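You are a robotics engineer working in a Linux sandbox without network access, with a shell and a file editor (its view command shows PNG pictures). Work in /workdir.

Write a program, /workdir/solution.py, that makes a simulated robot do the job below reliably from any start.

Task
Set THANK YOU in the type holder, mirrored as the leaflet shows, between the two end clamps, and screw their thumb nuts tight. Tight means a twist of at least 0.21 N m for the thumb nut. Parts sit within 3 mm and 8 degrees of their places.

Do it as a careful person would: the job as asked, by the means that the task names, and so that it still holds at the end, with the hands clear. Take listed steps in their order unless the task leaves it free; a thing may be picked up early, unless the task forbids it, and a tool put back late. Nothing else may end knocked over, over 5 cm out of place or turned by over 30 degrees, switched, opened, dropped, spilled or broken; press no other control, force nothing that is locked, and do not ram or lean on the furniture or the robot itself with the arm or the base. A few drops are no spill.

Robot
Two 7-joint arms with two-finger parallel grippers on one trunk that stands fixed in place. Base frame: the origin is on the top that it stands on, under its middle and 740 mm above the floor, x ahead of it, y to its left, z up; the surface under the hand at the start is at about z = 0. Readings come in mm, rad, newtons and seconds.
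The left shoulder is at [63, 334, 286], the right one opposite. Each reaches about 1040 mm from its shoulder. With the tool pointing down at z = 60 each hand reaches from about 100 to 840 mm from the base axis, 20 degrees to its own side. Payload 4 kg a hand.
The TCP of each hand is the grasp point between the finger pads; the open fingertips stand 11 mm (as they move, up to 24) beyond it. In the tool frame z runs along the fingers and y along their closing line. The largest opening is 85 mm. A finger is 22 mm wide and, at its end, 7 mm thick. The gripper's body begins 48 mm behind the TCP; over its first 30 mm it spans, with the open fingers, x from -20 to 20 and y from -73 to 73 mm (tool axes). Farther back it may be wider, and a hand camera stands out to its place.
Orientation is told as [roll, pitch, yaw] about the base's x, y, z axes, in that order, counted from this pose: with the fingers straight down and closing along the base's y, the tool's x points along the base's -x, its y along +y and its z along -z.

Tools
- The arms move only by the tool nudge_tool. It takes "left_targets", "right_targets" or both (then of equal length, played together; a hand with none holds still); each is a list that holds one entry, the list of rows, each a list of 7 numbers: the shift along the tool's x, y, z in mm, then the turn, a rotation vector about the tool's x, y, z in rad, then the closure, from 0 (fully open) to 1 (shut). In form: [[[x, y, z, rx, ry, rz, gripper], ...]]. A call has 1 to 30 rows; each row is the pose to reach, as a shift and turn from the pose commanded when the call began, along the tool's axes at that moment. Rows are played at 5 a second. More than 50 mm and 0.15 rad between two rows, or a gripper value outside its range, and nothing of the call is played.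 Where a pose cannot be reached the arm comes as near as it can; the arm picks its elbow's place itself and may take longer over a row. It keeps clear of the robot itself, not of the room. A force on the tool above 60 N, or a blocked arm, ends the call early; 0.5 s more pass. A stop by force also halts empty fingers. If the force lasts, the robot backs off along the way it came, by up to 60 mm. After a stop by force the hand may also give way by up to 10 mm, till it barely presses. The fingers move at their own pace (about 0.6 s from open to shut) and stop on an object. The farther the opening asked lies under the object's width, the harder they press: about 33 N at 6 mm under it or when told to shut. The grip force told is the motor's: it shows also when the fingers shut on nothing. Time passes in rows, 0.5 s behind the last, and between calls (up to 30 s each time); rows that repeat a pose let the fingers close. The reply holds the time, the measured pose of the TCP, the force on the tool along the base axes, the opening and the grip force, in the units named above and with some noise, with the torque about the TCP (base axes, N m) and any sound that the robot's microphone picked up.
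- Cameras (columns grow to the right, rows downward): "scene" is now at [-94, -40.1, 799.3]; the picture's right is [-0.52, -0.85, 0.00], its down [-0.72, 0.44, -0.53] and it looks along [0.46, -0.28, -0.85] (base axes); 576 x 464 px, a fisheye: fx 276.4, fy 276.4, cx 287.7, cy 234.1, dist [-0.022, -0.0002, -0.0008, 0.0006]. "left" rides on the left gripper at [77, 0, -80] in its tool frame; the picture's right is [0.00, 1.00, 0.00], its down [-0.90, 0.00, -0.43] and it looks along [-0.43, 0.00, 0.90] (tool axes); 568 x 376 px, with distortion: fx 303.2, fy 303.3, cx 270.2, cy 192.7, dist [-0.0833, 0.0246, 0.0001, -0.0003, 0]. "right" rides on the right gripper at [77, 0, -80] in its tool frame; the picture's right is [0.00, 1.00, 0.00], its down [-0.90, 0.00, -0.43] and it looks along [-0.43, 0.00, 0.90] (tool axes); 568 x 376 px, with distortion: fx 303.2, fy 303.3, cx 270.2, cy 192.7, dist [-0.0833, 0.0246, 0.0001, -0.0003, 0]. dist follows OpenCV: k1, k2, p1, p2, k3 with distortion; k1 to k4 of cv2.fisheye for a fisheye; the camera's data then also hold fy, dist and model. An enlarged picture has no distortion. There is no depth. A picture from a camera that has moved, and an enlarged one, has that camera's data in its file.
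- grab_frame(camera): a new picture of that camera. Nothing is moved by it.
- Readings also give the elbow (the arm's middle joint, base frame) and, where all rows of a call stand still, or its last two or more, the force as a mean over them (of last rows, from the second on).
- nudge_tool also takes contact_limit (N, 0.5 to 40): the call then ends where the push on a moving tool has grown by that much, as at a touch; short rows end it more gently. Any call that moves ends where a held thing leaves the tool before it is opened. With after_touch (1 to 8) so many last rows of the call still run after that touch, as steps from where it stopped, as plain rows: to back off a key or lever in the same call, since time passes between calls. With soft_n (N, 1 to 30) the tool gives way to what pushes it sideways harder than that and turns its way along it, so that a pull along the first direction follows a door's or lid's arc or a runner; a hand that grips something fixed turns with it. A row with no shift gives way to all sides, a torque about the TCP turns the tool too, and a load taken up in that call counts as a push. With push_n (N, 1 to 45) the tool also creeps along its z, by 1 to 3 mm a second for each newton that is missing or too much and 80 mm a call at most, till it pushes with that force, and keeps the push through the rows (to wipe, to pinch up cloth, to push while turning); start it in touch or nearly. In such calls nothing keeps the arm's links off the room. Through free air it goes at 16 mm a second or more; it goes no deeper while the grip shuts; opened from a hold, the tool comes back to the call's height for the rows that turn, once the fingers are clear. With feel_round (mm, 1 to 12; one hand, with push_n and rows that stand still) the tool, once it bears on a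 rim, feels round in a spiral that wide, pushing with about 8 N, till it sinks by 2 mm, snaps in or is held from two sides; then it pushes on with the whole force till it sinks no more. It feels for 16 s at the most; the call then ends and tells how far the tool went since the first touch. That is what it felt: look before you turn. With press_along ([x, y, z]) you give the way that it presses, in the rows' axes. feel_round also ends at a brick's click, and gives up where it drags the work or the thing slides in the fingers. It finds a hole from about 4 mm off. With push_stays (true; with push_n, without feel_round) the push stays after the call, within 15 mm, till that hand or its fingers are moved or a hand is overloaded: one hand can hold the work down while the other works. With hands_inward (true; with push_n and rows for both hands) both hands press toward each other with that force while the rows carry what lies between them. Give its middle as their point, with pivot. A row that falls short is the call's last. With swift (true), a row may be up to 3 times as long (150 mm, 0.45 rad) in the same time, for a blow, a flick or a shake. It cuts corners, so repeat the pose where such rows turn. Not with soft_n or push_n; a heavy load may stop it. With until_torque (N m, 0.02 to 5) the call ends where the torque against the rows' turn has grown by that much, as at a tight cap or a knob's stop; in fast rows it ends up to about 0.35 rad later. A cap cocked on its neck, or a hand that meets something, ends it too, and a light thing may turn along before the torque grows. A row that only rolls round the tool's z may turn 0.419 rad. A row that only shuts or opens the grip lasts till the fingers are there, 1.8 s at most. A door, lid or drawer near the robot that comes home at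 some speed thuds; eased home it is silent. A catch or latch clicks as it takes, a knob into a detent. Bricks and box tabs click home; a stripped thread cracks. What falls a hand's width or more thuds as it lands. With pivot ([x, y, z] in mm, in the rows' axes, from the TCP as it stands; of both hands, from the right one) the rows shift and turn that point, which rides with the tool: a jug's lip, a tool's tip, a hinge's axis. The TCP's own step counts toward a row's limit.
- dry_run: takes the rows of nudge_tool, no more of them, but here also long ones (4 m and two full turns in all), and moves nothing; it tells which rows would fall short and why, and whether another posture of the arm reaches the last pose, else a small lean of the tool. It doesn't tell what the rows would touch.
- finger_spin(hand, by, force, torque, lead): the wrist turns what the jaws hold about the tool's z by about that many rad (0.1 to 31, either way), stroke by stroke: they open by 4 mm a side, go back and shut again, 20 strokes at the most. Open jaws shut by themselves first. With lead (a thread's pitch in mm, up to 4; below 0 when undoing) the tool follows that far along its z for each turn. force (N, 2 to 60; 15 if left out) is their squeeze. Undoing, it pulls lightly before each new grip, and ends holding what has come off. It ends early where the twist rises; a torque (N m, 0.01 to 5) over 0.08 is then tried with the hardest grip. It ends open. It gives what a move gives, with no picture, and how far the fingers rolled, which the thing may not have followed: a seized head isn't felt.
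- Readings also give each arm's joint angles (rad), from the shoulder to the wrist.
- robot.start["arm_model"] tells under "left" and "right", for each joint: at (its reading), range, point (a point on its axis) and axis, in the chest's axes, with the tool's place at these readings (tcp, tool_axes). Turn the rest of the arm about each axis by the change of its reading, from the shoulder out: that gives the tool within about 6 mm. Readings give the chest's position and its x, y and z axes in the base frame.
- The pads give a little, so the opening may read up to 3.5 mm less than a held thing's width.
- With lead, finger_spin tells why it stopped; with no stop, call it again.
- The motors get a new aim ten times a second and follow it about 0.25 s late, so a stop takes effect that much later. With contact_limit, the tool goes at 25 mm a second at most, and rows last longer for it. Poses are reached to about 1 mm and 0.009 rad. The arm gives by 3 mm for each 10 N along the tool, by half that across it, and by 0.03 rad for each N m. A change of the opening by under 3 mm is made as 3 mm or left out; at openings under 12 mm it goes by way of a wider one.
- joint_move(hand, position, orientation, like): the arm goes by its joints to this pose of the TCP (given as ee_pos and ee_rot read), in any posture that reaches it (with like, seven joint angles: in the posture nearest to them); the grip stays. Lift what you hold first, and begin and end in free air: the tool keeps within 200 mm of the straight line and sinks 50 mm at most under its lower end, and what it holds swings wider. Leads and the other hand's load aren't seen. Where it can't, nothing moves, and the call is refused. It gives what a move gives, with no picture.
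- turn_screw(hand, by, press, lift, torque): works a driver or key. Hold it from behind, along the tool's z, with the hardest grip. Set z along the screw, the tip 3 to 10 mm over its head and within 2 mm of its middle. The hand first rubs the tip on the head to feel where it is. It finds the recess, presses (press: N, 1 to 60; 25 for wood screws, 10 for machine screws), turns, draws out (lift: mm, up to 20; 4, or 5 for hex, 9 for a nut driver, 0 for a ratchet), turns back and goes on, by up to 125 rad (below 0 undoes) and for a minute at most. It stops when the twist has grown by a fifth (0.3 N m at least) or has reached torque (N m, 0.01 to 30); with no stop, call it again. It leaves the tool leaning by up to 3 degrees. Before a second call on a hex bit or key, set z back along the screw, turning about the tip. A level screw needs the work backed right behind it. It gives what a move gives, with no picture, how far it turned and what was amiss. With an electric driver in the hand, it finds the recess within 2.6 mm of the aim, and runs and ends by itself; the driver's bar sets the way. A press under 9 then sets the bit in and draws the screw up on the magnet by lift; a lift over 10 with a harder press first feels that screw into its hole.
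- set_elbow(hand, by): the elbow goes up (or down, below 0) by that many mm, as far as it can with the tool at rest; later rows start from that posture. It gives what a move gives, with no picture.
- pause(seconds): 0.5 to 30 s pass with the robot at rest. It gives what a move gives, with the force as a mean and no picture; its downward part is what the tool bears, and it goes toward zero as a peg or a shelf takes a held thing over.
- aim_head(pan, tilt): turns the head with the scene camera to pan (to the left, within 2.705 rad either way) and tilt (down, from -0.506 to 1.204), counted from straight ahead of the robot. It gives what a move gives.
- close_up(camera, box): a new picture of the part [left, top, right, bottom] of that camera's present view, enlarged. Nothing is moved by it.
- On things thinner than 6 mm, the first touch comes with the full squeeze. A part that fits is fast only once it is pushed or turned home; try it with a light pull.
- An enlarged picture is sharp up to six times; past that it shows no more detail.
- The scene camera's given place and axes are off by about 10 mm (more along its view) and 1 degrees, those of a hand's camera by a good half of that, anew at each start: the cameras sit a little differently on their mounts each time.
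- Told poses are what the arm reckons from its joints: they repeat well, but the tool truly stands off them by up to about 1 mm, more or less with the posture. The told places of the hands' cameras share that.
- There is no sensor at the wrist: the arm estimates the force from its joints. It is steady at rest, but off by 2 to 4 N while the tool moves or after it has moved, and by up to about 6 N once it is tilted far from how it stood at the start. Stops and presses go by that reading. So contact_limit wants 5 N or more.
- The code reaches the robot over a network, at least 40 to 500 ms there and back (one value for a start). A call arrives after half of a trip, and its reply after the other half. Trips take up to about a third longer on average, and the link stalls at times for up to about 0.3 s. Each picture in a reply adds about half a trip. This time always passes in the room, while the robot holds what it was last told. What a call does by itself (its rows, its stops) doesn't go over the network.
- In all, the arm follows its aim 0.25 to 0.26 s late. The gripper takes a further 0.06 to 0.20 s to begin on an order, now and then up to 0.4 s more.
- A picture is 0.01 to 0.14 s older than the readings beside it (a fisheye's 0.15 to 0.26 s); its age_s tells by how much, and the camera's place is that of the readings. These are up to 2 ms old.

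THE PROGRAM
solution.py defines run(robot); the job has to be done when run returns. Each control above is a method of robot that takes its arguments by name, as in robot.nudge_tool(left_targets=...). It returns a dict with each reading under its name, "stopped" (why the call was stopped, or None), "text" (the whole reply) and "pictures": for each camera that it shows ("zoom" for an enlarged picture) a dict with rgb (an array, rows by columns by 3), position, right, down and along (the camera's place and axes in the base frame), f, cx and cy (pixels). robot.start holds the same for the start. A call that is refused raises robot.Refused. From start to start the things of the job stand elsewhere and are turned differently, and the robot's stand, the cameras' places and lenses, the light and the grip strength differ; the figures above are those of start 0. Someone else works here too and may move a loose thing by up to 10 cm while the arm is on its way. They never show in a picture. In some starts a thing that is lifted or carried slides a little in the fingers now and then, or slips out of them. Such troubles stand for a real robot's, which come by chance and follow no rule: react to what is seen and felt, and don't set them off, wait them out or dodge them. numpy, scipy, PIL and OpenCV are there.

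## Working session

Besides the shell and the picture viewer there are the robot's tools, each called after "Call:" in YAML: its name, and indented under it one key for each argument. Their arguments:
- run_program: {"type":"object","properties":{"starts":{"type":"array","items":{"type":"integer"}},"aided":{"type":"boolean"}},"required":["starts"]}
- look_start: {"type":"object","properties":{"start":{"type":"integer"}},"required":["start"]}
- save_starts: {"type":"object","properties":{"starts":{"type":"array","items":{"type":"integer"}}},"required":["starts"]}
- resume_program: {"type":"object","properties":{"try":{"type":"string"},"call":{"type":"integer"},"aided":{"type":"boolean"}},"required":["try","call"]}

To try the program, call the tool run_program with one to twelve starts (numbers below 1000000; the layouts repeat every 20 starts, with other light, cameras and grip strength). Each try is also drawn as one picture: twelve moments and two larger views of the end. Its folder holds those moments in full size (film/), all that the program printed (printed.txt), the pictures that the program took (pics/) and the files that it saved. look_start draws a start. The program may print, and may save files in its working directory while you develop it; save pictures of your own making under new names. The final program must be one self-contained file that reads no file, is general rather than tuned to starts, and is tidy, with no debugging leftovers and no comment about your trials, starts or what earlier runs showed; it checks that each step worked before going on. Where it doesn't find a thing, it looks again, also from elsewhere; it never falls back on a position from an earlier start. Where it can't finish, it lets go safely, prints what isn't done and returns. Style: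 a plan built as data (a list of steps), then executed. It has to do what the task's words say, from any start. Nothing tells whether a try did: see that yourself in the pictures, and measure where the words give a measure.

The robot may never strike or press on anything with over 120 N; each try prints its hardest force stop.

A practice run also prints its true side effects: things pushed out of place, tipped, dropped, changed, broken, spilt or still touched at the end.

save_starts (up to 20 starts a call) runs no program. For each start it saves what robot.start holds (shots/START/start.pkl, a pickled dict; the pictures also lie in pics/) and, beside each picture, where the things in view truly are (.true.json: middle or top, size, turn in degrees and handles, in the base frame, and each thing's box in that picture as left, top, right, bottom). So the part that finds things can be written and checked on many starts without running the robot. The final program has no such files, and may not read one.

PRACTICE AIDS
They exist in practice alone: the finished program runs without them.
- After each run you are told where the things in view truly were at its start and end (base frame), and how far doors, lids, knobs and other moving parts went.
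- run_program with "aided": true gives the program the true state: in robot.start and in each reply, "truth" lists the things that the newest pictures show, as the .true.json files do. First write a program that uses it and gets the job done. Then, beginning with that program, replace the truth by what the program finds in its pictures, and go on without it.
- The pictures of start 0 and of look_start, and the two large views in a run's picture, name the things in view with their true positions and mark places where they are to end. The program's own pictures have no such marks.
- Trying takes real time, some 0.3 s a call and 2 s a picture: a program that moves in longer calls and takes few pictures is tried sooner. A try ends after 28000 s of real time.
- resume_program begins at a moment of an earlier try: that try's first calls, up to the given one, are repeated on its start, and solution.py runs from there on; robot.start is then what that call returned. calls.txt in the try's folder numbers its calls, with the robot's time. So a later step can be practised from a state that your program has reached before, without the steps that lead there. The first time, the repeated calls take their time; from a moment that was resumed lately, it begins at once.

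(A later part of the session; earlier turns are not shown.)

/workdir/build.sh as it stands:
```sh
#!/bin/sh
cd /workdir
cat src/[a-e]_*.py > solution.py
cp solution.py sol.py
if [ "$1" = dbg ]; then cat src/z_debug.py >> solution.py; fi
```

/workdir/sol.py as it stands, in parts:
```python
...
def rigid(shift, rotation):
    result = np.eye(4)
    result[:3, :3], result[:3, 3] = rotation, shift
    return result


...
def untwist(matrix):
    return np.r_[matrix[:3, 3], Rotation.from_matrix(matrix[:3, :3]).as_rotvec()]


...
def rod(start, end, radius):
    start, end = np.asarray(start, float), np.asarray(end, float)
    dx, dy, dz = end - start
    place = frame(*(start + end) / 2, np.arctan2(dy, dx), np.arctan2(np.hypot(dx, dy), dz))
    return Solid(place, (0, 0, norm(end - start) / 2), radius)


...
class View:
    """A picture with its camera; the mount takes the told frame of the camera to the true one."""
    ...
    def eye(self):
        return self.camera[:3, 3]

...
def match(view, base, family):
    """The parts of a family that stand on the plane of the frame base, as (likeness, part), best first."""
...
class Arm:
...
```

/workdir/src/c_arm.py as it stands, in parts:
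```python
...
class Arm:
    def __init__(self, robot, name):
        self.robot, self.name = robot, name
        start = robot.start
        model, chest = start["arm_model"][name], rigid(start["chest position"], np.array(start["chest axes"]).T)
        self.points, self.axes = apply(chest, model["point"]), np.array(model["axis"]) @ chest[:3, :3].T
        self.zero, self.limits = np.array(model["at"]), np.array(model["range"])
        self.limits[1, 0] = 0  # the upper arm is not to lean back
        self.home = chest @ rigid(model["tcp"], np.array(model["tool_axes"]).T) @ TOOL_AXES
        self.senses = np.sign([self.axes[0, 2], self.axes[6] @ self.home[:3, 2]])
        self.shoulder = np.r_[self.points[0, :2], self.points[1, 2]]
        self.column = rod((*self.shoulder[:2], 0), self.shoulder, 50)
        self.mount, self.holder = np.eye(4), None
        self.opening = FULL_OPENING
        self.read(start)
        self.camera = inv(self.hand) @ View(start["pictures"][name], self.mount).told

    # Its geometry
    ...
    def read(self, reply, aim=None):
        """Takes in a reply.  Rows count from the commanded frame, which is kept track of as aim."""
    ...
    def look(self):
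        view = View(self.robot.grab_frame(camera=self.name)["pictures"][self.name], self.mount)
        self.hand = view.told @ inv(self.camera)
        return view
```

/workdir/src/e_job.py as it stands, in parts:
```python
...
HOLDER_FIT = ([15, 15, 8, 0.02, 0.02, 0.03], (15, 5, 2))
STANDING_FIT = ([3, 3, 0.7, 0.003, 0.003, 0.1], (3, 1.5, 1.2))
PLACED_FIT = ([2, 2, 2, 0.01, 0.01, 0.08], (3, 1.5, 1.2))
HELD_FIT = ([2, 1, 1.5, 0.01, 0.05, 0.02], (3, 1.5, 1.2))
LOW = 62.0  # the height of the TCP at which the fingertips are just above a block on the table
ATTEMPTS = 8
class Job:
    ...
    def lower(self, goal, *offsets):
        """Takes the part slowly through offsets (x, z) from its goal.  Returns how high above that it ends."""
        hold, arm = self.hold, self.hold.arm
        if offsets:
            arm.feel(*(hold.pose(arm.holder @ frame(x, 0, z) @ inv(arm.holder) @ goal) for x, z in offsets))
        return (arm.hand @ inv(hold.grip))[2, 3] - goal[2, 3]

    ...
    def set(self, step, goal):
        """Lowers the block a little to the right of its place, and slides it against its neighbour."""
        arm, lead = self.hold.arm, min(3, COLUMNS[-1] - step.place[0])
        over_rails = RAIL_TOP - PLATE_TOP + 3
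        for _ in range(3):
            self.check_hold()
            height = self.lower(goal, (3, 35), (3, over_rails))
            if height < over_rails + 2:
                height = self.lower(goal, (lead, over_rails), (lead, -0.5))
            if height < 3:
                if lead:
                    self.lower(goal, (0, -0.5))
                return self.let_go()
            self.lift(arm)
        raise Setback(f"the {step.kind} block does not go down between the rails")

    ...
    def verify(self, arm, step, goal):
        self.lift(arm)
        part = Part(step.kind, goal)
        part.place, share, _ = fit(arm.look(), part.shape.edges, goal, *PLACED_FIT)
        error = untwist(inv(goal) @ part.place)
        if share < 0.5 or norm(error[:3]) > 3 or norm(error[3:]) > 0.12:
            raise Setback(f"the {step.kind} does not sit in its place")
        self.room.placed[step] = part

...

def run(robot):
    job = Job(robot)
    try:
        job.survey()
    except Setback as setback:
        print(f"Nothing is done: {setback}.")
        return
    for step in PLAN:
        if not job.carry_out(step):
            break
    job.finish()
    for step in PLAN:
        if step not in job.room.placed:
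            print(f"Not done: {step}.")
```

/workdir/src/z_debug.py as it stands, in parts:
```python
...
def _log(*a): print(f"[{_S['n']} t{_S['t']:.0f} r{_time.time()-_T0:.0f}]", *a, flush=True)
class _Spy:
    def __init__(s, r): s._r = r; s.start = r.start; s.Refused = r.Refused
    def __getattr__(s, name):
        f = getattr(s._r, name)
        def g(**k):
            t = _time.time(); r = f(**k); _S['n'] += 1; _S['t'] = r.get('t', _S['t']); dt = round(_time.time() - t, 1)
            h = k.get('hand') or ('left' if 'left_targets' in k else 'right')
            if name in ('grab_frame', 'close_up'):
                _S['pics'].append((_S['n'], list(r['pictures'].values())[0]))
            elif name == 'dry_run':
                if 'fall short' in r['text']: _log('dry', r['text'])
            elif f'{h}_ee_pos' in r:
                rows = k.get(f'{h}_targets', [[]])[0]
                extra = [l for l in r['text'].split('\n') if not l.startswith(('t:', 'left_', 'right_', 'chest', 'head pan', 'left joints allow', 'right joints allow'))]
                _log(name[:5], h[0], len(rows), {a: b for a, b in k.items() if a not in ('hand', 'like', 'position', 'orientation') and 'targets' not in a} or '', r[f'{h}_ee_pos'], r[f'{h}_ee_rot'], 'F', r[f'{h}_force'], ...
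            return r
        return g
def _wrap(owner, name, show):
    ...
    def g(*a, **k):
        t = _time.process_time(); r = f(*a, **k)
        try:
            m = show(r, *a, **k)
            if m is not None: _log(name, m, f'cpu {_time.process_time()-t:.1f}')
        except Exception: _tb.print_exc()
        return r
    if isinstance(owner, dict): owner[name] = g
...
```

View /workdir/runs/015_start1/film.png

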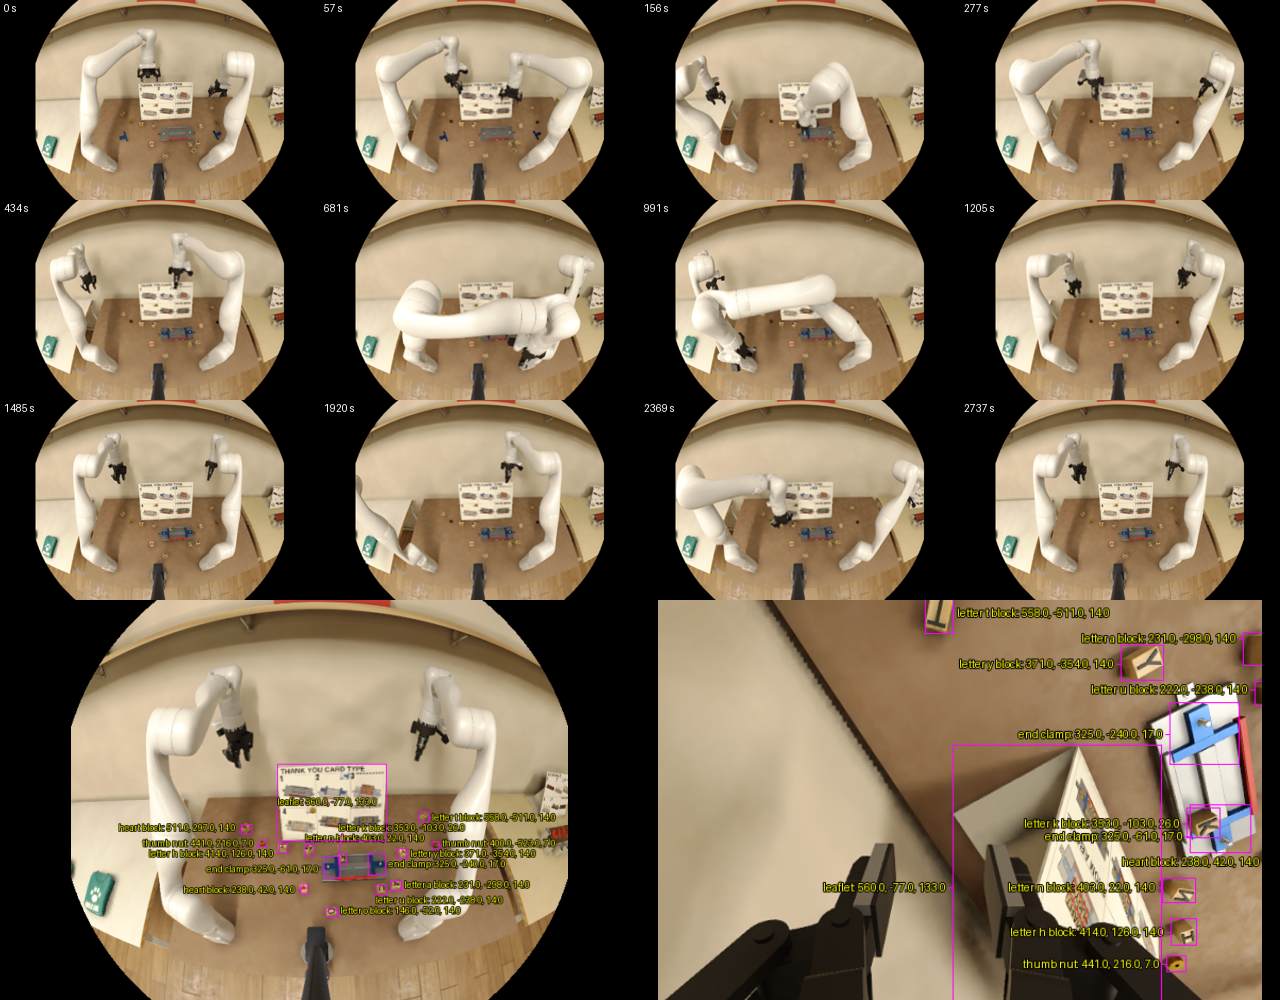

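```bash
cd /workdir && sed -n '126,140p' runs/015_start1/printed.txt | cut -c1-230; sed -n '1,44p' runs/015_start1/printed.txt | cut -c1-200; grep -c . runs/015_start1/printed.txt; grep Setback runs/015_start1/printed.txt; grep -E "dry " runs/015_start1/printed.txt | cut -c1-250 | head; diff runs/013_start1/solution.py runs/015_start1/solution.py
```

```text
[126 t243 r432] nudge l 1 {'contact_limit': 14} [352.0, -102.3, 47.8] [-0.002, 0.003, -1.573] F [-2.0, -0.9, -1.0] w 31.9 q [ 1.13  0.81  0.26  1.57 -0.26  0.81 -2.33] 1.3 
[126 t243 r432] lower ((0, -0.5),) -> -0.3 part [-0.05 -0.61 -0.25 -0.1   0.05  0.02] cpu 0.0
[127 t244 r434] nudge l 1  [352.0, -102.2, 46.7] [-0.002, 0.003, -1.573] F [-1.1, -0.3, -3.2] w 42.2 q [ 1.13  0.81  0.26  1.57 -0.26  0.81 -2.33] 1.3 
[128 t245 r435] nudge l 1  [351.7, -102.8, 92.0] [0.0, 0.002, -1.573] F [1.0, -2.0, -2.3] w 42.2 q [ 1.15  0.73  0.29  1.54 -0.24  0.91 -2.35] 0.9 
[129 t245 r436] fit share 0.97 n 131 d [ 3.36  0.63 -2.92 -0.07 -1.39  0.02] at [ 352.12 -105.91    9.1    -1.57] cpu 0.0
Setback: the K does not sit in its place.
[136 t245 r448] notice  | A H N O U Y heart nut nut unseen 231 cpu 1.7
[136 t245 r450] notice  | A H N O U Y heart nut nut unseen 231 cpu 2.3
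[136 t245 r452] notice  | A H N O U Y heart nut nut unseen 231 cpu 2.6
[136 t245 r456] notice  | A H N O U Y heart nut nut unseen 231 cpu 3.2
[136 t245 r458] notice  | A H N O U Y heart nut nut unseen 231 cpu 2.3
[136 t245 r460] notice  | A H N O U Y heart nut nut unseen 231 cpu 2.3
[138 t264 r475] nudge r 4  [420.7, -610.1, 330.4] [-0.002, 0.002, 0.525] F [1.9, -0.3, 1.2] w 36.5 q [-0.35  0.36  0.47  1.36 -0.16  1.45 -1.8 ] 2.9 
[139 t264 r480] notice nut[401, -524, -90] Y[371, -354, 90] T[557, -510, -45] | A H N O T U Y heart nut nut unseen 193 cpu 4.0
[141 t273 r487] nudge l 13  [525.2, 317.4, 220.9] [-0.003, -0.002, -1.567] F [-0.2, 0.5, -1.1] w 42.2 q [ 0.32  0.47  0.45  1.58 -0.22  1.15 -1.4 ] 2.9 
[1 t1 r2] nudge r 2  [474.6, -430.3, 329.8] [-0.002, -0.003, -0.002] F [1.2, 0.7, -1.6] w 85.1 q [ 0.35  0.33  0.84  1.48 -0.25  1.44 -2.65] 1.6 
[1 t1 r2] fit share 0.98 n 104 d [  1.93   5.13 -10.82  -1.15   0.39  -0.54] at [ 327.99 -148.67  -10.82   -1.58] cpu 0.1
[7 t1 r16] find_leaflet [-65.   142.     0.     0.03] 0.88 cpu 4.0
[7 t1 r16] find_wall [  0.   388.     0.    -0.02] 0.35 cpu 0.1
[9 t10 r25] nudge l 9  [219.1, -87.0, 329.8] [0.002, -0.002, -0.522] F [0.1, -1.0, -2.9] w 85.1 q [ 0.8   0.39 -0.61  1.37  0.23  1.45  2.25] 4.3 
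[10 t10 r27] fit share 1.00 n 128 d [-1.73 -1.98  5.7  -0.34  0.5  -0.24] at [ 317.01 -143.42    5.7    -1.58] cpu 0.0
[10 t10 r27] calibrate mount [ 0.1  -2.73  5.71 -0.38 -0.24 -0.14] holder [ 318.51 -146.46    0.    -90.27] err 0.12 cpu 0.0
[10 t10 r27] calibrate mount [ -3.93   1.43 -25.61   0.23  -0.13  -0.37] holder [ 318.51 -146.46    0.    -90.27] err 0.11 cpu 0.1
[10 t10 r31] find_leaflet [-70.   142.    -0.     0.05] 0.91 cpu 4.3
[10 t10 r31] find_wall [  0. 400.  -0.   0.] 0.36 cpu 0.1
[12 t20 r41] nudge l 20  [269.5, -94.8, 272.0] [0.007, -0.002, 2.229] F [-0.9, -1.0, -1.5] w 85.1 q [ 1.09  0.42 -0.02  1.44 -0.    1.29 -0.2 ] 5.5 
[14 t24 r47] nudge l 18  [319.3, -97.0, 220.6] [0.002, -0.002, -1.578] F [-0.9, -2.0, -2.4] w 85.1 q [ 1.38  0.56  0.58  1.46 -0.32  1.22 -2.32] 5.5 
[15 t24 r49] fit share 1.00 n 128 d [-2.92  8.13  5.98 -0.02  0.44 -0.2 ] at [ 326.65 -143.58    5.98   -1.58] cpu 0.0
[17 t26 r51] nudge l 3  [319.2, -46.0, 109.9] [0.0, -0.003, -1.576] F [-0.1, 1.3, -2.1] w 85.1 q [ 1.31  0.61  0.52  1.78 -0.39  0.85 -2.17] 1.7 
[18 t26 r53] fit share 0.66 n 85 d [-5.91  8.3   6.68  0.28 -0.52  0.1 ] at [ 326.84 -140.58    6.68   -1.57] cpu 0.1
[20 t29 r56] nudge l 5  [318.6, -246.8, 109.5] [0.002, 0.004, -1.574] F [-1.1, -1.0, -2.0] w 85.1 q [ 1.36  0.97  0.5   1.02 -0.43  1.25 -2.48] 2.8 
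[21 t30 r58] set_e l 0 {'by': 300} [318.8, -246.4, 109.9] [0.002, 0.002, -1.574] F [-1.5, -0.8, -2.2] w 85.1 q [ 1.31  0.95  0.39  1.02 -0.34  1.23 -2.53] 1.6 ['left hand out of reach, approached as f
[22 t30 r60] fit share 0.49 n 78 d [-1.72  9.18  6.92  0.45  0.46 -0.07] at [ 327.7  -144.78    6.92   -1.58] cpu 0.0
[24 t36 r67] nudge l 20  [318.3, -245.9, 109.6] [-0.002, -0.003, 1.976] F [0.5, -0.5, -3.3] w 85.1 q [ 1.06  0.95 -0.22  1.    0.19  1.21 -0.09] 6.7 
[26 t37 r70] nudge l 3  [318.2, -246.3, 109.9] [-0.004, -0.002, 1.567] F [0.7, 0.3, -2.8] w 85.1 q [ 1.02  0.96 -0.3   1.    0.27  1.22  0.28] 1.7 
[27 t37 r72] fit share 0.69 n 92 d [11.05  1.21  5.68  0.4  -0.26 -0.12] at [ 319.67 -157.51    5.68   -1.58] cpu 0.0
[29 t40 r76] nudge l 5  [318.7, -47.0, 110.5] [0.002, 0.0, 1.568] F [-0.7, -0.8, -3.5] w 85.1 q [ 0.74  0.61 -0.35  1.75  0.27  0.83  0.37] 3.1 
[30 t40 r77] fit share 0.47 n 76 d [11.07 -0.09  6.95 -0.08 -0.36 -0.24] at [ 318.37 -157.52    6.95   -1.58] cpu 0.0
[32 t43 r81] nudge l 5  [318.5, -196.7, 220.3] [0.003, 0.0, 1.568] F [-0.4, -1.3, -1.4] w 85.1 q [ 0.95  0.76 -0.35  1.05  0.24  1.37  0.31] 3.4 
[33 t43 r83] fit share 1.00 n 152 d [12.47  0.52  5.99 -0.2  -0.48 -0.14] at [ 318.97 -158.93    5.99   -1.58] cpu 0.0
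[33 t43 r83] calibrate mount [-4.14  1.44  8.19 -0.52  0.07 -0.38] holder [ 323.06 -151.12    0.    -90.05] err 0.12 cpu 0.1
[33 t43 r83] calibrate mount [-4.14  1.43  8.22 -0.52  0.07 -0.38] holder [ 323.06 -151.12    0.    -90.05] err 0.12 cpu 0.1
[33 t43 r83] calibrate mount [ -1.44   0.06 -22.32   0.32  -0.07  -0.6 ] holder [ 323.06 -151.12    0.    -90.05] err 0.11 cpu 0.1
[33 t43 r87] find_leaflet [-70.   142.     0.     0.05] 0.91 cpu 4.2
[33 t43 r87] find_wall [ -0. 400.   0.  -0.] 0.35 cpu 0.1
[35 t52 r96] nudge l 10  [474.4, 130.1, 330.1] [0.002, 0.002, 2.227] F [0.0, -2.8, -4.4] w 85.1 q [ 0.32  0.37 -0.2   1.33  0.07  1.44  0.41] 3.9 
[37 t57 r102] nudge r 20  [420.1, -209.2, 265.7] [0.002, -0.004, 2.775] F [1.0, -0.1, 0.4] w 85.1 q [ 0.47  0.21  0.19  1.75 -0.04  1.18 -0.64] 5.2 
[39 t61 r106] nudge r 14  [322.7, -101.2, 219.8] [0.006, -0.002, -1.572] F [1.3, -0.7, -0.3] w 85.1 q [ 0.52  0.21 -0.24  1.93  0.07  1.    0.79] 3.2 
[40 t61 r108] fit share 1.00 n 152 d [-0.33 -2.51 -5.67 -0.49 -0.58 -0.9 ] at [ 320.55 -150.79   -5.67   -1.59] cpu 0.0
[42 t62 r110] nudge r 3  [322.5, -51.5, 109.8] [-0.007, -0.005, -1.569] F [1.7, -0.5, 1.7] w 85.1 q [ 0.68  0.47 -0.18  1.99  0.12  0.7   0.64] 1.7 
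[43 t62 r112] fit share 0.69 n 91 d [-2.56 -2.75 -5.58 -0.33 -0.69 -0.85] at [ 320.31 -148.56   -5.58   -1.59] cpu 0.1
[45 t65 r115] nudge r 6  [322.4, -250.9, 109.6] [-0.004, 0.002, -1.569] F [-0.2, 1.4, -1.4] w 85.1 q [ 0.12  0.29 -0.2   2.33  0.1   0.53  1.17] 2.5 
[46 t65 r116] fit share 0.50 n 79 d [-0.72  0.3  -6.55 -0.27 -0.23 -0.9 ] at [ 323.36 -150.4    -6.55   -1.59] cpu 0.0
[48 t70 r122] nudge r 20  [323.2, -250.7, 110.0] [-0.005, -0.002, 1.977] F [0.2, -0.4, -1.2] w 85.1 q [ 0.71  0.29  0.53  2.35 -0.28  0.55 -1.13] 4.9 
[50 t72 r125] nudge r 3  [322.7, -251.0, 109.9] [0.0, -0.002, 1.569] F [0.0, 0.3, 0.6] w 85.1 q [ 0.8   0.31  0.63  2.35 -0.34  0.56 -1.47] 1.8 
[51 t72 r126] fit share 0.69 n 91 d [-2.28  5.7  -5.65  0.4   0.43 -0.84] at [ 328.77 -148.85   -5.65   -1.59] cpu 0.1
[53 t75 r129] nudge r 6  [323.0, -50.7, 110.4] [0.0, 0.0, 1.569] F [0.9, -1.7, -0.8] w 85.1 q [ 1.25  0.5   0.6   2.02 -0.41  0.74 -1.97] 2.8 
[54 t75 r130] fit share 0.49 n 80 d [-2.33  2.8  -6.75  0.1   0.47 -0.85] at [ 325.86 -148.79   -6.75   -1.59] cpu 0.0
[56 t77 r134] nudge r 5  [358.8, -183.7, 219.7] [0.0, -0.003, 1.567] F [0.0, 0.2, -1.6] w 85.1 q [ 1.09  0.19  0.75  2.   -0.15  1.   -1.83] 2.4 
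837
Setback: the K does not sit in its place.
Setback: no K is to be found.
Setback: no K is to be found.
Setback: no K is to be found.
Setback: no K is to be found.
Setback: no K is to be found.
Setback: no K is to be found.
Setback: no K is to be found.
513,514c513,514
< POST = [rod((0, 0, -40), (0, 0, 10), 42), rod((-5, 0, 0), (-5, 0, 800), 22),
<         Solid(frame(-19, 0, 103), (91, 25, 9))]
---
> POST = [rod((0, 0, -40), (0, 0, 10), 42), rod((0, 0, 0), (0, 0, 70), 34), Solid(frame(-19, 0, 103), (91, 25, 9)),
>         rod((-5, 0, 100), (-150, 0, 760), 22), rod((-150, 0, 790), (-110, 0, 790), 70)]
644a645,650
>     def swivel(self, joints):
>         """How far the elbow is turned from its highest place, round the line from shoulder to wrist."""
>         shoulder, elbow, wrist = self.forward(joints)[1][[1, 3, 5]]
>         normal = np.cross(elbow - shoulder, wrist - shoulder)
>         return np.arcsin(min(1, abs(normal[2]) / norm(normal) * norm(wrist - shoulder) / norm((wrist - shoulder)[:2])))
> 
771c777
<                   for u in (-1, 0, 1) for v in (-1, 0, 1) for z in (1, self.part.shape.height)]
---
>                   for u in (-1, 0, 1) for v in (-1, 0, 1) for z in (3, self.part.shape.height)]
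992,993c998,1000
<         poses = [arm.unwound(frame(*arm.shoulder[:2], HIGH, yaw) @ frame(-radius))
<                  for radius in (360, 460) for yaw in np.arange(0.8, 5.5, 0.25)]
---
>         roll, outward = np.clip(arm.polar(arm.pose)[3], -1.5, 1.5), np.sign(arm.shoulder[1])
>         poses = arm.poses([(outward * bearing, radius, HIGH, roll, 0)
>                            for radius in (360, 460) for bearing in np.arange(-0.7, 2.6, 0.25)])
1040c1047
<             raised = not (passable and easy.all()) or abs(arm.joints[2]) > 0.45
---
>             raised = not (passable and easy.all()) or arm.swivel(arm.joints) > 0.4
1057c1064
<             gaps = [(min(clearance(sweep, arm.solids(pose)), 120), pose) for pose in self.room.rests(arm)]
---
>             gaps = [(min(clearance(sweep, arm.solids(pose)), 90), pose) for pose in self.room.rests(arm)]
1419c1426
<                 _log(name[:5], h[0], len(rows), {a: b for a, b in k.items() if a not in ('hand', 'like', 'position', 'orientation') and 'targets' not in a} or '', r[f'{h}_ee_pos'], r[f'{h}_ee_rot'], 'F', r[f'{h}_force'], 'w', r[f'{h}_width'], 'q3', r[f'{h}_joint angles'][2], dt, extra or '')
---
>                 _log(name[:5], h[0], len(rows), {a: b for a, b in k.items() if a not in ('hand', 'like', 'position', 'orientation') and 'targets' not in a} or '', r[f'{h}_ee_pos'], r[f'{h}_ee_rot'], 'F', r[f'{h}_force'], 'w', r[f'{h}_width'], 'q', np.array(r[f'{h}_joint angles']), dt, extra or '')
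```

```bash
cd /workdir && export OMP_NUM_THREADS=1 && cat > tmp/t_cam.py <<'E'
import sys,re,pickle; sys.path.insert(0,'/workdir')
from sol import *
np.set_printoptions(suppress=True,precision=2,linewidth=200)
run=sys.argv[1]
P=dict(pickle.load(open(f'runs/{run}/pics.pkl','rb')))
class R: pass
r=R(); r.start=pickle.load(open('shots/1/start.pkl','rb'))
A={n[0]:Arm(r,n) for n in ('left','right')}
k=0
for l in open(f'runs/{run}/printed.txt'):
    m=re.match(r'\[(\d+) t\d+ r\d+\] (?:nudge|set_e) (\w) \d+ (?:\{.*\})? ?(\[.*?\]) (\[.*?\]) F (\[.*?\]) w ([\d.]+) q \[(.*?)\]',l)
    if m and int(m[1])+1 in P and 'dist' in P[int(m[1])+1]:
        hand=rigid(eval(m[3]),Rotation.from_euler('xyz',eval(m[4])).as_matrix())
        v=View(P[int(m[1])+1],np.eye(4)); a=A[m[2]]
        d=untwist(inv(hand)@v.told@inv(a.camera))
        print(m[1],m[2],m[6],d*[1,1,1,1000,1000,1000],(inv(hand)@v.told)[:3,3], P[int(m[1])+1].get('age_s'))
        k+=1
        if k>45: break
E
python3 tmp/t_cam.py 015_start1; cat runs/015_start1/pics/$(ls runs/015_start1/pics | grep left.json | sed -n 12p); head -c 1500 runs/015_start1/calls.txt
```

```text
9 l 85.1 [ 0.41 -0.01  0.07 -1.39  2.4  -0.19] [-76.6   -0.96  80.16] 0.037
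14 l 85.1 [ 0.65  0.76 -0.36 -0.59  0.13  2.84] [-76.54  -0.49  79.55] 0.035
17 l 85.1 [ 1.07  0.74  0.16  0.88  0.88 -0.13] [-76.06  -0.4   80.13] 0.017
21 l 85.1 [ 1.29  0.63  0.1  -0.75 -0.68 -0.05] [-75.96  -0.38  79.95] 0.021
26 l 85.1 [-0.57  1.4  -0.06  1.76 -1.    2.54] [-77.84  -0.02  79.76] 0.035
29 l 85.1 [-0.57  1.24 -0.07  1.36 -1.65  0.18] [-77.9    0.04  79.7 ] 0.04
32 l 85.1 [-0.87  1.34 -0.17  0.52 -1.65 -0.03] [-78.2    0.22  79.6 ] 0.024
39 r 85.1 [-0.7   0.57  0.49 -2.09  0.74 -1.86] [-77.14   1.28  78.45] 0.019
42 r 85.1 [-1.72  0.02  0.09  2.48  3.98  1.77] [-77.91   0.09  78.29] 0.032
45 r 85.1 [-1.1   0.17  0.1   0.56 -0.7   1.35] [-77.65   0.43  77.95] 0.047
50 r 85.1 [ 0.3  -0.78  0.09 -0.38 -0.55 -0.18] [-76.24  -0.34  77.95] 0.04
53 r 85.1 [ 0.45 -0.78 -0.25 -0.08 -1.92  0.83] [-76.2   -0.44  77.5 ] 0.049
56 r 85.1 [ 0.08 -0.64  0.48  0.38  0.67  2.92] [-76.36  -0.49  78.43] 0.028
68 r 85.1 [-0.46 -1.21 -0.12  0.33  0.23  1.43] [-76.95  -0.95  77.8 ] 0.024
73 r 36.5 [-0.19 -0.76  0.41  0.09 -0.32  0.97] [-76.71  -0.45  78.28] 0.032
79 r 25.8 [ 0.2  -1.    0.29  0.54 -0.57  0.95] [-76.35  -0.71  78.15] 0.048
83 r 36.5 [ 0.5  -0.42 -0.29  0.91 -0.16  1.82] [-76.01  -0.23  77.6 ] 0.026
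95 l 85.1 [ 0.94  1.81 -0.3  -0.43 -3.67 -1.57] [-76.55   0.89  79.32] 0.037
98 r 36.5 [ 0.21 -0.74  0.33  0.98  0.24  1.45] [-76.27  -0.53  78.25] 0.023
106 r 25.8 [ 0.07 -0.98 -0.04  3.03 -2.15  1.31] [-76.6   -0.92  77.7 ] 0.037
110 r 36.5 [-0.08 -0.82  0.61  0.92  0.37  1.6 ] [-76.55  -0.61  78.54] 0.048
116 l 41.4 [-0.2   1.29  0.22  1.75 -0.49 -0.12] [-77.43   0.08  80.08] 0.032
122 l 31.9 [ 0.99  1.25  0.08  0.13 -0.37 -0.87] [-76.24   0.22  79.95] 0.034
128 l 42.2 [ 1.17  1.2  -0.32 -0.69  0.86  0.57] [-75.96   0.13  79.65] 0.022
138 r 36.5 [ 0.22 -0.07 -0.07  1.39  0.27  1.26] [-76.26   0.13  77.85] 0.047
141 l 42.2 [ 1.35  0.69 -0.45  0.74  2.57 -1.25] [-75.64  -0.35  79.65] 0.027
144 l 42.2 [ 1.33  0.45 -0.06 -2.44 -1.9  -0.33] [-76.02  -0.4   79.7 ] 0.046
147 r 36.5 [-0.05 -1.1   0.24  0.3   0.18  0.3 ] [-76.54  -0.75  78.15] 0.045
150 r 36.5 [ 0.38 -0.67 -0.41 -0.54 -2.18  2.88] [-76.29  -0.45  77.32] 0.046
156 l 42.2 [ 0.1  -0.02 -0.04 -0.08 -0.12  0.83] [-77.11  -1.15  79.85] 0.045
161 r 36.5 [ 0.02 -1.23  0.23  2.22 -0.77  1.05] [-76.54  -1.09  78.07] 0.044
169 r 36.5 [-0.53 -1.02  0.42  1.9  -2.96  0.97] [-77.26  -0.85  78.1 ] 0.018
177 l 42.2 [ 1.06  1.31  0.17  0.62 -4.56  1.1 ] [-76.5    0.1   79.72] 0.023
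180 r 36.5 [-0.85 -0.64  0.15 -0.46 -2.12  0.27] [-77.51  -0.22  77.89] 0.03
188 l 42.2 [ 1.19  1.5  -0.29 -0.69 -0.79  0.13] [-76.07   0.47  79.55] 0.033
191 r 36.5 [ 0.55  0.12 -0.03  0.77  0.68  0.29] [-75.9    0.44  77.92] 0.039
196 l 42.2 [ 1.35  1.15 -0.45 -0.06  0.62  0.  ] [-75.8    0.07  79.5 ] 0.016
199 l 42.2 [ 0.51  2.48 -0.39 -0.19 -0.84 -0.54] [-76.76   1.46  79.44] 0.029
202 l 42.2 [ 0.8   1.7   0.   -0.53  0.05 -0.23] [-76.39   0.69  79.91] 0.018
209 r 36.5 [-0.06 -0.81 -0.02 -0.87 -1.03  1.09] [-76.64  -0.43  77.8 ] 0.041
214 r 36.5 [-0.87 -0.79  0.32 -0.31  0.14  1.15] [-77.36  -0.46  78.23] 0.044
219 l 42.2 [-0.09  1.66  0.02 -0.67 -1.93  0.66] [-77.44   0.58  79.77] 0.016
222 r 36.5 [-0.72 -1.37  0.2  -0.4  -1.89  0.02] [-77.37  -0.94  77.95] 0.026
225 r 36.5 [-1.13 -1.8   0.12  1.08 -0.22  1.47] [-77.65  -1.6   78.01] 0.036
228 r 36.5 [ 0.29 -0.63  0.77  1.28 -3.6   2.69] [-76.49  -0.54  78.4 ] 0.046
233 r 36.5 [ 0.06 -0.85  0.18  0.71 -0.85  1.46] [-76.51  -0.61  78.02] 0.05
{"position": [170.9, -49.7, 408.9], "right": [-0.0029, -1.0, -0.001], "down": [-0.9032, 0.0021, 0.4293], "along": [-0.4293, 0.0022, -0.9032], "f": 303.2, "cx": 270.2, "cy": 192.7, "fy": 303.3, "dist": [-0.0833, 0.0246, 0.0001, -0.0003, 0], "model": "radial", "age_s": 0.037}1 1.1 s nudge_tool
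2 1.5 s close_up
3 1.8 s close_up
4 2.1 s close_up
5 2.5 s close_up
6 2.8 s close_up
7 3.1 s close_up
8 7.5 s dry_run
9 9.9 s nudge_tool
10 10.2 s grab_frame
11 15.1 s dry_run
12 19.8 s nudge_tool
13 20.0 s dry_run
14 24.3 s nudge_tool
15 24.6 s grab_frame
16 25.0 s dry_run
17 26.3 s nudge_tool
18 26.5 s grab_frame
19 26.9 s dry_run
20 28.8 s nudge_tool
21 30.0 s set_elbow
22 30.3 s grab_frame
23 30.7 s dry_run
24 35.5 s nudge_tool
25 35.7 s dry_run
26 37.0 s nudge_tool
27 37.4 s grab_frame
28 37.9 s dry_run
29 40.3 s nudge_tool
30 40.5 s grab_frame
31 40.9 s dry_run
32 43.4 s nudge_tool
33 43.6 s grab_frame
34 48.9 s dry_run
35 51.8 s nudge_tool
36 52.1 s dry_run
37 56.8 s nudge_tool
38 57.0 s dry_run
39 60.6 s nudge_tool
40 60.8 s grab_frame
41 61.2 s dry_run
42 62.5 s nudge_tool
43 62.7 s grab_frame
44 63.2 s dry_run
45 65.1 s nudge_tool
46 65.3 s grab_frame
47 65.8 s dry_run
48 70.5 s nudge_tool
49 70.7 s dry_run
50 72.0 s nudge_tool
51 72.2 s grab_frame
52 72.6 s dry_run
53 74.7 s nudge_tool
54 74.9 s grab_frame
55 75.3 s dry_run
56 77.2 s nudge_tool
57 77.4 s grab_frame
58 107.8 s grab_frame
59 108.1 s close_up
60 108.5 s close_up
61 108.8 s close_up
62 109.0 s close_up
63 109.4 s close_up
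64 109.7 s close_up
65 125.7 s dry_run
66 127.6 s nudge_tool
67 127.8 s dry_run
68 131.5 s nudge_tool
69 131.7 s grab_frame
70 134.8 s dry_run
71 136.4 s nudge_tool
72 136.7 s dry_run
73 139.6 s nudge_tool
74 139.8 s grab_frame
75 146.1 s nudge_tool
76 147.4 s nudge
```

```bash
cd /workdir && export OMP_NUM_THREADS=1 && cat > ed.py <<'E'
def sub(f,a,b):
    f='/workdir/src/'+f; s=open(f).read(); assert s.count(a)==1,(f,a,s.count(a)); open(f,'w').write(s.replace(a,b))
E
python3 - <<'E'
from ed import sub
sub('c_arm.py',''', rod((-150, 0, 790), (-110, 0, 790), 70)]''',']')
sub('c_arm.py','''        view = View(self.robot.grab_frame(camera=self.name)["pictures"][self.name], self.mount)
        self.hand = view.told @ inv(self.camera)
        return view
''','''        return View(self.robot.grab_frame(camera=self.name)["pictures"][self.name], self.mount)
''')
sub('c_arm.py','''        self.camera = inv(self.hand) @ View(start["pictures"][name], self.mount).told
''','')
sub('e_job.py','''STANDING_FIT = ([3, 3, 0.7, 0.003, 0.003, 0.1], (3, 1.5, 1.2))
PLACED_FIT = ([2, 2, 2, 0.01, 0.01, 0.08], (3, 1.5, 1.2))
HELD_FIT = ([2, 1, 1.5, 0.01, 0.05, 0.02], (3, 1.5, 1.2))
''','''STANDING_FIT = ([3, 3, 0.1, 0.002, 0.002, 0.1], (3, 1.5, 1.2))
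HELD_FIT = ([2, 2, 1, 0.01, 0.05, 0.02], (3, 1.5, 1.2))
''')
sub('e_job.py','goal, *PLACED_FIT)','goal, *STANDING_FIT)')
sub('e_job.py','''                if lead:
                    self.lower(goal, (0, -0.5))
''','''                if lead:
                    self.lower(goal, (-0.7, -0.5))
''')
sub('z_debug.py','''            t = _time.time(); r = f(**k);''','''            if _time.time() - _T0 > _LIMIT or _S.get('stop'): raise _Abort()
            t = _time.time(); r = f(**k);''')
sub('z_debug.py','''class _Spy:''','''_LIMIT = 2200
class _Abort(BaseException): pass
class _Spy:''')
sub('z_debug.py','''    except Exception: _tb.print_exc()
    finally:''','''    except _Abort: _log('ABORTED')
    except Exception: _tb.print_exc()
    finally:''')
sub('z_debug.py','''def run(robot):''','''_search = Job.search
def _search2(job, kind):
    _log('SEARCH', kind); _S['searches'] = _S.get('searches', 0) + 1
    if _S['searches'] > 8: raise _Abort()
    try: return _search(job, kind)
    except Setback: _S['stop'] = True; raise
Job.search = _search2
def run(robot):''')
E
./build.sh dbg
```

```text
(no output)
```

Call:
run_program:
  starts: [1,3]

```text
start 1: the program ran to its end; ended at 834 s after 300 calls; force stops 0; side effects: none; picture: runs/016_start1/film.png
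truly, at the start (base frame, mm): letter t block middle [558.0, -511.0, 14.0], turned -43.0 degrees; letter h block middle [414.0, 126.0, 14.0], turned 176.0 degrees; letter a block middle [231.0, -298.0, 14.0], turned 164.0 degrees; letter n block middle [403.0, 22.0, 14.0], turned 49.0 degrees; letter k block middle [170.0, -256.0, 14.0], turned 129.0 degrees; heart block middle [511.0, 297.0, 14.0], turned 58.0 degrees; letter y block middle [371.0, -354.0, 14.0], turned 92.0 degrees; letter o block middle [146.0, -52.0, 14.0], turned -169.0 degrees; letter u block middle [222.0, -238.0, 14.0], turned 91.0 degrees; heart block middle [238.0, 42.0, 14.0], turned 96.0 degrees; end clamp middle [296.0, 266.0, 5.0], turned 114.0 degrees; end clamp middle [286.0, -493.0, 5.0], turned -74.0 degrees; thumb nut middle [441.0, 216.0, 7.0], turned -88.0 degrees; thumb nut middle [400.0, -523.0, 7.0], turned -26.0 degrees; leaflet middle [560.0, -77.0, 133.0], turned -88.0 degrees
truly, at the end (base frame, mm): letter t block middle [353.0, -198.0, 26.0], turned -90.0 degrees; letter h block middle [353.0, -173.0, 26.0], turned -90.0 degrees; letter a block middle [353.0, -149.0, 26.0], turned -90.0 degrees; letter n block middle [352.0, -125.0, 26.0], turned 90.0 degrees; letter k block middle [353.0, -101.0, 26.0], turned -90.0 degrees; heart block middle [295.0, -197.0, 26.0], turned -90.0 degrees; letter y block middle [296.0, -172.0, 26.0], turned -90.0 degrees; letter o block middle [296.0, -148.0, 26.0], turned -90.0 degrees; letter u block middle [295.0, -124.0, 26.0], turned -90.0 degrees; heart block middle [296.0, -100.0, 26.0], turned -90.0 degrees; end clamp middle [324.0, -60.0, 17.0], turned 90.0 degrees; end clamp middle [324.0, -240.0, 17.0], turned -90.0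 degrees; thumb nut middle [324.0, -50.0, 29.0], turned -33.0 degrees; thumb nut middle [324.0, -250.0, 29.0], turned 10.0 degrees; leaflet middle [560.0, -77.0, 133.0], turned -88.0 degrees
0, -522.3, 26.3] [-0.004, 0.0, 3.137] F [0.0, -0.5, 4.3] w 38.8 q [-0.41  0.65  0.16  2.05 -0.23  0.46  0.74] 12.1 
[285 t644 r1651] nudge r 1  [400.0, -522.1, 26.4] [0.006, 0.0, 3.137] F [-1.5, -1.6, 3.3] w 28.5 q [-0.39  0.65  0.17  2.05 -0.23  0.45  0.73] 4.4 
[286 t645 r1656] nudge r 2  [399.6, -522.5, 93.2] [-0.002, -0.002, -3.14] F [0.2, -1.4, 0.2] w 28.5 q [-0.36  0.51  0.22  2.   -0.17  0.65  0.69] 4.6 
[288 t648 r1669] nudge l 10  [384.0, 173.5, 329.8] [-0.002, 0.004, 1.192] F [-1.6, 0.4, -2.9] w 42.9 q [-0.15  0.18 -0.71  1.64  0.12  1.37  1.38] 10.5 
[290 t651 r1679] nudge r 8  [323.9, -250.2, 91.3] [0.002, 0.007, -2.197] F [1.6, -0.6, 0.3] w 28.5 q [ 0.26  0.33 -0.03  2.36  0.02  0.44  0.64] 8.7 
[291 t651 r1681] fit share 1.00 n 72 d [-0.1   0.75  0.22 -0.65  0.51 -0.01] at [ 324.42 -249.41   64.51   -0.63] cpu 0.0
[292 t654 r1691] nudge r 10 {'contact_limit': 14} [323.5, -250.8, 55.7] [0.0, 0.007, -2.201] F [0.4, -0.5, 5.2] w 28.5 q [ 0.27  0.45 -0.02  2.4   0.02  0.29  0.64] 10.1 
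[292 t654 r1691] lower ((0, 17.5), (0, 6.5)) -> 7.1 part [-0.25 -0.52  7.07 -0.34  0.48 -0.08] cpu 0.0
[293 t655 r1696] nudge r 1  [323.5, -250.6, 54.5] [0.0, 0.007, -2.201] F [0.2, -0.6, 2.6] w 38.4 q [ 0.27  0.45 -0.02  2.4   0.02  0.29  0.64] 4.4 
[294 t720 r1878] finge r 0 {'by': 31, 'lead': 1.25, 'torque': 0.35} [323.8, -250.3, 51.3] [0.002, -0.007, -0.64] F [0.4, -0.7, 2.2] w 42.6 q [ 1.03  0.65  1.04  2.43 -1.08  0.63 -2.9 ] 182.7 ['fingers rolled: 17.279', 'strokes: 6']
[295 t792 r2048] finge r 0 {'by': 31, 'lead': 1.25, 'torque': 0.35} [324.5, -250.6, 48.5] [-0.009, -0.003, -0.642] F [-1.0, -2.2, -0.2] w 42.6 q [ 1.03  0.68  1.04  2.42 -1.08  0.65 -2.91] 169.7 ['fingers rolled: 15.708', 'strokes: 6']
[296 t829 r2146] finge r 0 {'by': 31, 'lead': 1.25, 'torque': 0.35} [323.9, -250.0, 47.6] [0.006, 0.014, 1.701] F [-0.9, 0.3, 0.1] w 42.9 q [ 0.63  0.5   0.43  2.4  -0.59  0.34 -1.12] 98.3 ['fingers rolled: 4.712', 'strokes: 4', 'stopped: the twist at the wrist rose to the torque asked for']
[297 t830 r2147] nudge r 1  [324.1, -248.8, 91.6] [0.005, 0.012, 1.702] F [-1.2, -0.2, 0.2] w 42.6 q [ 0.8   0.37  0.62  2.36 -0.42  0.52 -1.28] 1.0 
[298 t830 r2149] fit share 0.79 n 72 d [-0.11  0.14 -0.01 -0.   -0.01 -0.  ] at [ 324.48 -249.52   21.84   -0.63] cpu 0.0
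Done: screw the nut at x 100, y 0.
[300 t834 r2151] nudge r 8  [517.9, -353.6, 330.8] [-0.003, 0.0, 1.592] F [-0.3, 0.9, 0.3] w 42.9 q [ 0.46  0.41  0.8   1.37 -0.29  1.48 -1.23] 2.0 
[300 t834 r2151] end

start 3: the program ran to its end; ended at 916 s after 362 calls; force stops 0; side effects: none; picture: runs/016_start3/film.png
truly, at the start (base frame, mm): letter t block middle [347.0, -140.0, 14.0], turned 12.0 degrees; letter h block middle [272.0, 457.0, 14.0], turned -172.0 degrees; letter a block middle [236.0, -167.0, 14.0], turned -31.0 degrees; letter n block middle [169.0, 346.0, 14.0], turned -40.0 degrees; letter k block middle [216.0, 153.0, 14.0], turned -61.0 degrees; heart block middle [402.0, 698.0, 14.0], turned 5.0 degrees; letter y block middle [445.0, 267.0, 14.0], turned -23.0 degrees; letter u block middle [442.0, 6.0, 14.0], turned 130.0 degrees; heart block middle [337.0, 463.0, 14.0], turned 160.0 degrees; end clamp middle [301.0, -6.0, 5.0], turned -66.0 degrees; thumb nut middle [446.0, 540.0, 7.0], turned 73.0 degrees; thumb nut middle [423.0, -119.0, 7.0], turned 56.0 degrees; leaflet middle [592.0, 268.0, 133.0], turned -88.0 degrees
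truly, at the end (base frame, mm): letter t block middle [352.0, 203.0, 26.0], turned -90.0 degrees; letter h block middle [352.0, 227.0, 26.0], turned 90.0 degrees; letter a block middle [353.0, 251.0, 26.0], turned -90.0 degrees; letter n block middle [352.0, 276.0, 26.0], turned -90.0 degrees; letter k block middle [353.0, 300.0, 26.0], turned -90.0 degrees; heart block middle [296.0, 202.0, 26.0], turned -90.0 degrees; letter y block middle [295.0, 226.0, 26.0], turned -90.0 degrees; letter o block middle [296.0, 251.0, 26.0], turned -90.0 degrees; letter u block middle [295.0, 275.0, 26.0], turned -90.0 degrees; heart block middle [296.0, 299.0, 26.0], turned -90.0 degrees; end clamp middle [324.0, 160.0, 17.0], turned -90.0 degrees; end clamp middle [324.0, 340.0, 17.0], turned 90.0 degrees; thumb nut middle [324.0, 350.0, 29.0], turned 54.0 degrees; thumb nut middle [324.0, 150.0, 30.0], turned 18.0 degrees; leaflet middle [592.0, 268.0, 133.0], turned -88.0 degrees
8  0.79] 1.0 
[347 t757 r1887] fit share 0.88 n 72 d [ 0.44 -0.01 -0.    0.01 -0.02  0.  ] at [324.42 350.45  21.95  -1.57] cpu 0.1
Done: screw the nut at x -100, y 0.
[347 t757 r1888] plan screw the nut at x 100, y 0: right final pick [ 421.06 -121.98   27.36    4.71   -0.  ] put [323.38 149.93  49.01   4.87  -0.  ] cpu 0.3
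[349 t760 r1891] nudge r 6  [420.6, -121.9, 92.1] [-0.004, -0.003, -1.573] F [0.6, 0.8, -0.1] w 38.9 q [ 0.3   0.58 -0.31  1.9   0.26  0.71  0.81] 2.1 
[350 t760 r1892] notice nut[423, -117, -90] | nut unseen 42 cpu 0.5
[350 t760 r1893] fit share 0.97 n 72 d [ 1.49 -0.77 -0.03  0.    0.03  0.  ] at [ 422.28 -118.21    0.12   -1.57] cpu 0.1
[351 t765 r1896] nudge r 18 {'contact_limit': 14} [421.1, -118.4, 27.5] [-0.003, -0.003, -1.574] F [2.1, -0.3, -0.1] w 38.9 q [ 0.36  0.71 -0.25  1.94  0.32  0.54  0.74] 3.8 
[352 t766 r1898] nudge r 1  [421.4, -118.3, 27.5] [0.004, -0.002, -1.574] F [0.8, -1.3, -0.3] w 28.4 q [ 0.36  0.7  -0.24  1.94  0.32  0.53  0.74] 1.3 
[353 t768 r1901] nudge r 2  [421.9, -118.7, 91.1] [0.002, -0.002, -1.574] F [0.4, -1.0, -1.2] w 28.4 q [ 0.31  0.58 -0.31  1.9   0.27  0.7   0.79] 3.0 
[355 t772 r1912] nudge l 9  [452.7, 570.8, 329.9] [-0.002, 0.005, 2.477] F [0.8, -2.3, -2.4] w 43.2 q [-0.81  0.39 -0.39  1.33  0.14  1.45  1.09] 9.7 
[357 t775 r1923] nudge r 8  [323.7, 149.4, 91.6] [-0.002, 0.002, -1.416] F [-0.2, -2.1, -0.6] w 28.4 q [ 0.88  0.81 -0.33  1.42  0.28  0.96  0.45] 9.6 
[358 t775 r1925] fit share 0.96 n 72 d [ 0.49 -0.49 -1.53 -0.29  0.44  0.  ] at [323.23 148.89  63.06  -1.42] cpu 0.0
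[359 t778 r1938] nudge r 9 {'contact_limit': 14} [323.9, 150.4, 57.2] [0.0, -0.007, -1.416] F [2.5, 0.5, -0.1] w 28.4 q [ 0.9   0.86 -0.31  1.44  0.3   0.9   0.43] 13.1 
[359 t778 r1938] lower ((0, 17.5), (0, 6.5)) -> 6.7 part [ 0.3   0.07  6.66 -0.37  0.05 -0.05] cpu 0.0
[360 t780 r1940] nudge r 1  [323.2, 150.5, 56.6] [0.0, -0.007, -1.417] F [0.2, -0.8, -0.2] w 38.5 q [ 0.9   0.86 -0.31  1.44  0.3   0.9   0.43] 2.0 
[361 t844 r2104] finge r 0 {'by': 31, 'lead': 1.25, 'torque': 0.35} [324.5, 149.8, 53.0] [0.007, 0.005, 0.841] F [0.2, -2.1, -0.2] w 42.5 q [ 1.42  0.91  0.65  1.47 -0.62  0.98 -2.9 ] 163.7 ['fingers rolled: 16.581', 'strokes: 6']
[362 t916 r2215] finge r 0 {'by': 31, 'lead': 1.25, 'torque': 0.35} [324.3, 149.7, 49.4] [0.004, -0.012, 0.836] F [0.6, -1.1, -0.3] w 42.5 q [ 1.42  0.9   0.64  1.49 -0.62  0.94 -2.9 ] 110.8 ['fingers rolled: 15.708', 'strokes: 6']
[362 t916 r2215] ABORTED
[362 t916 r2215] end
```

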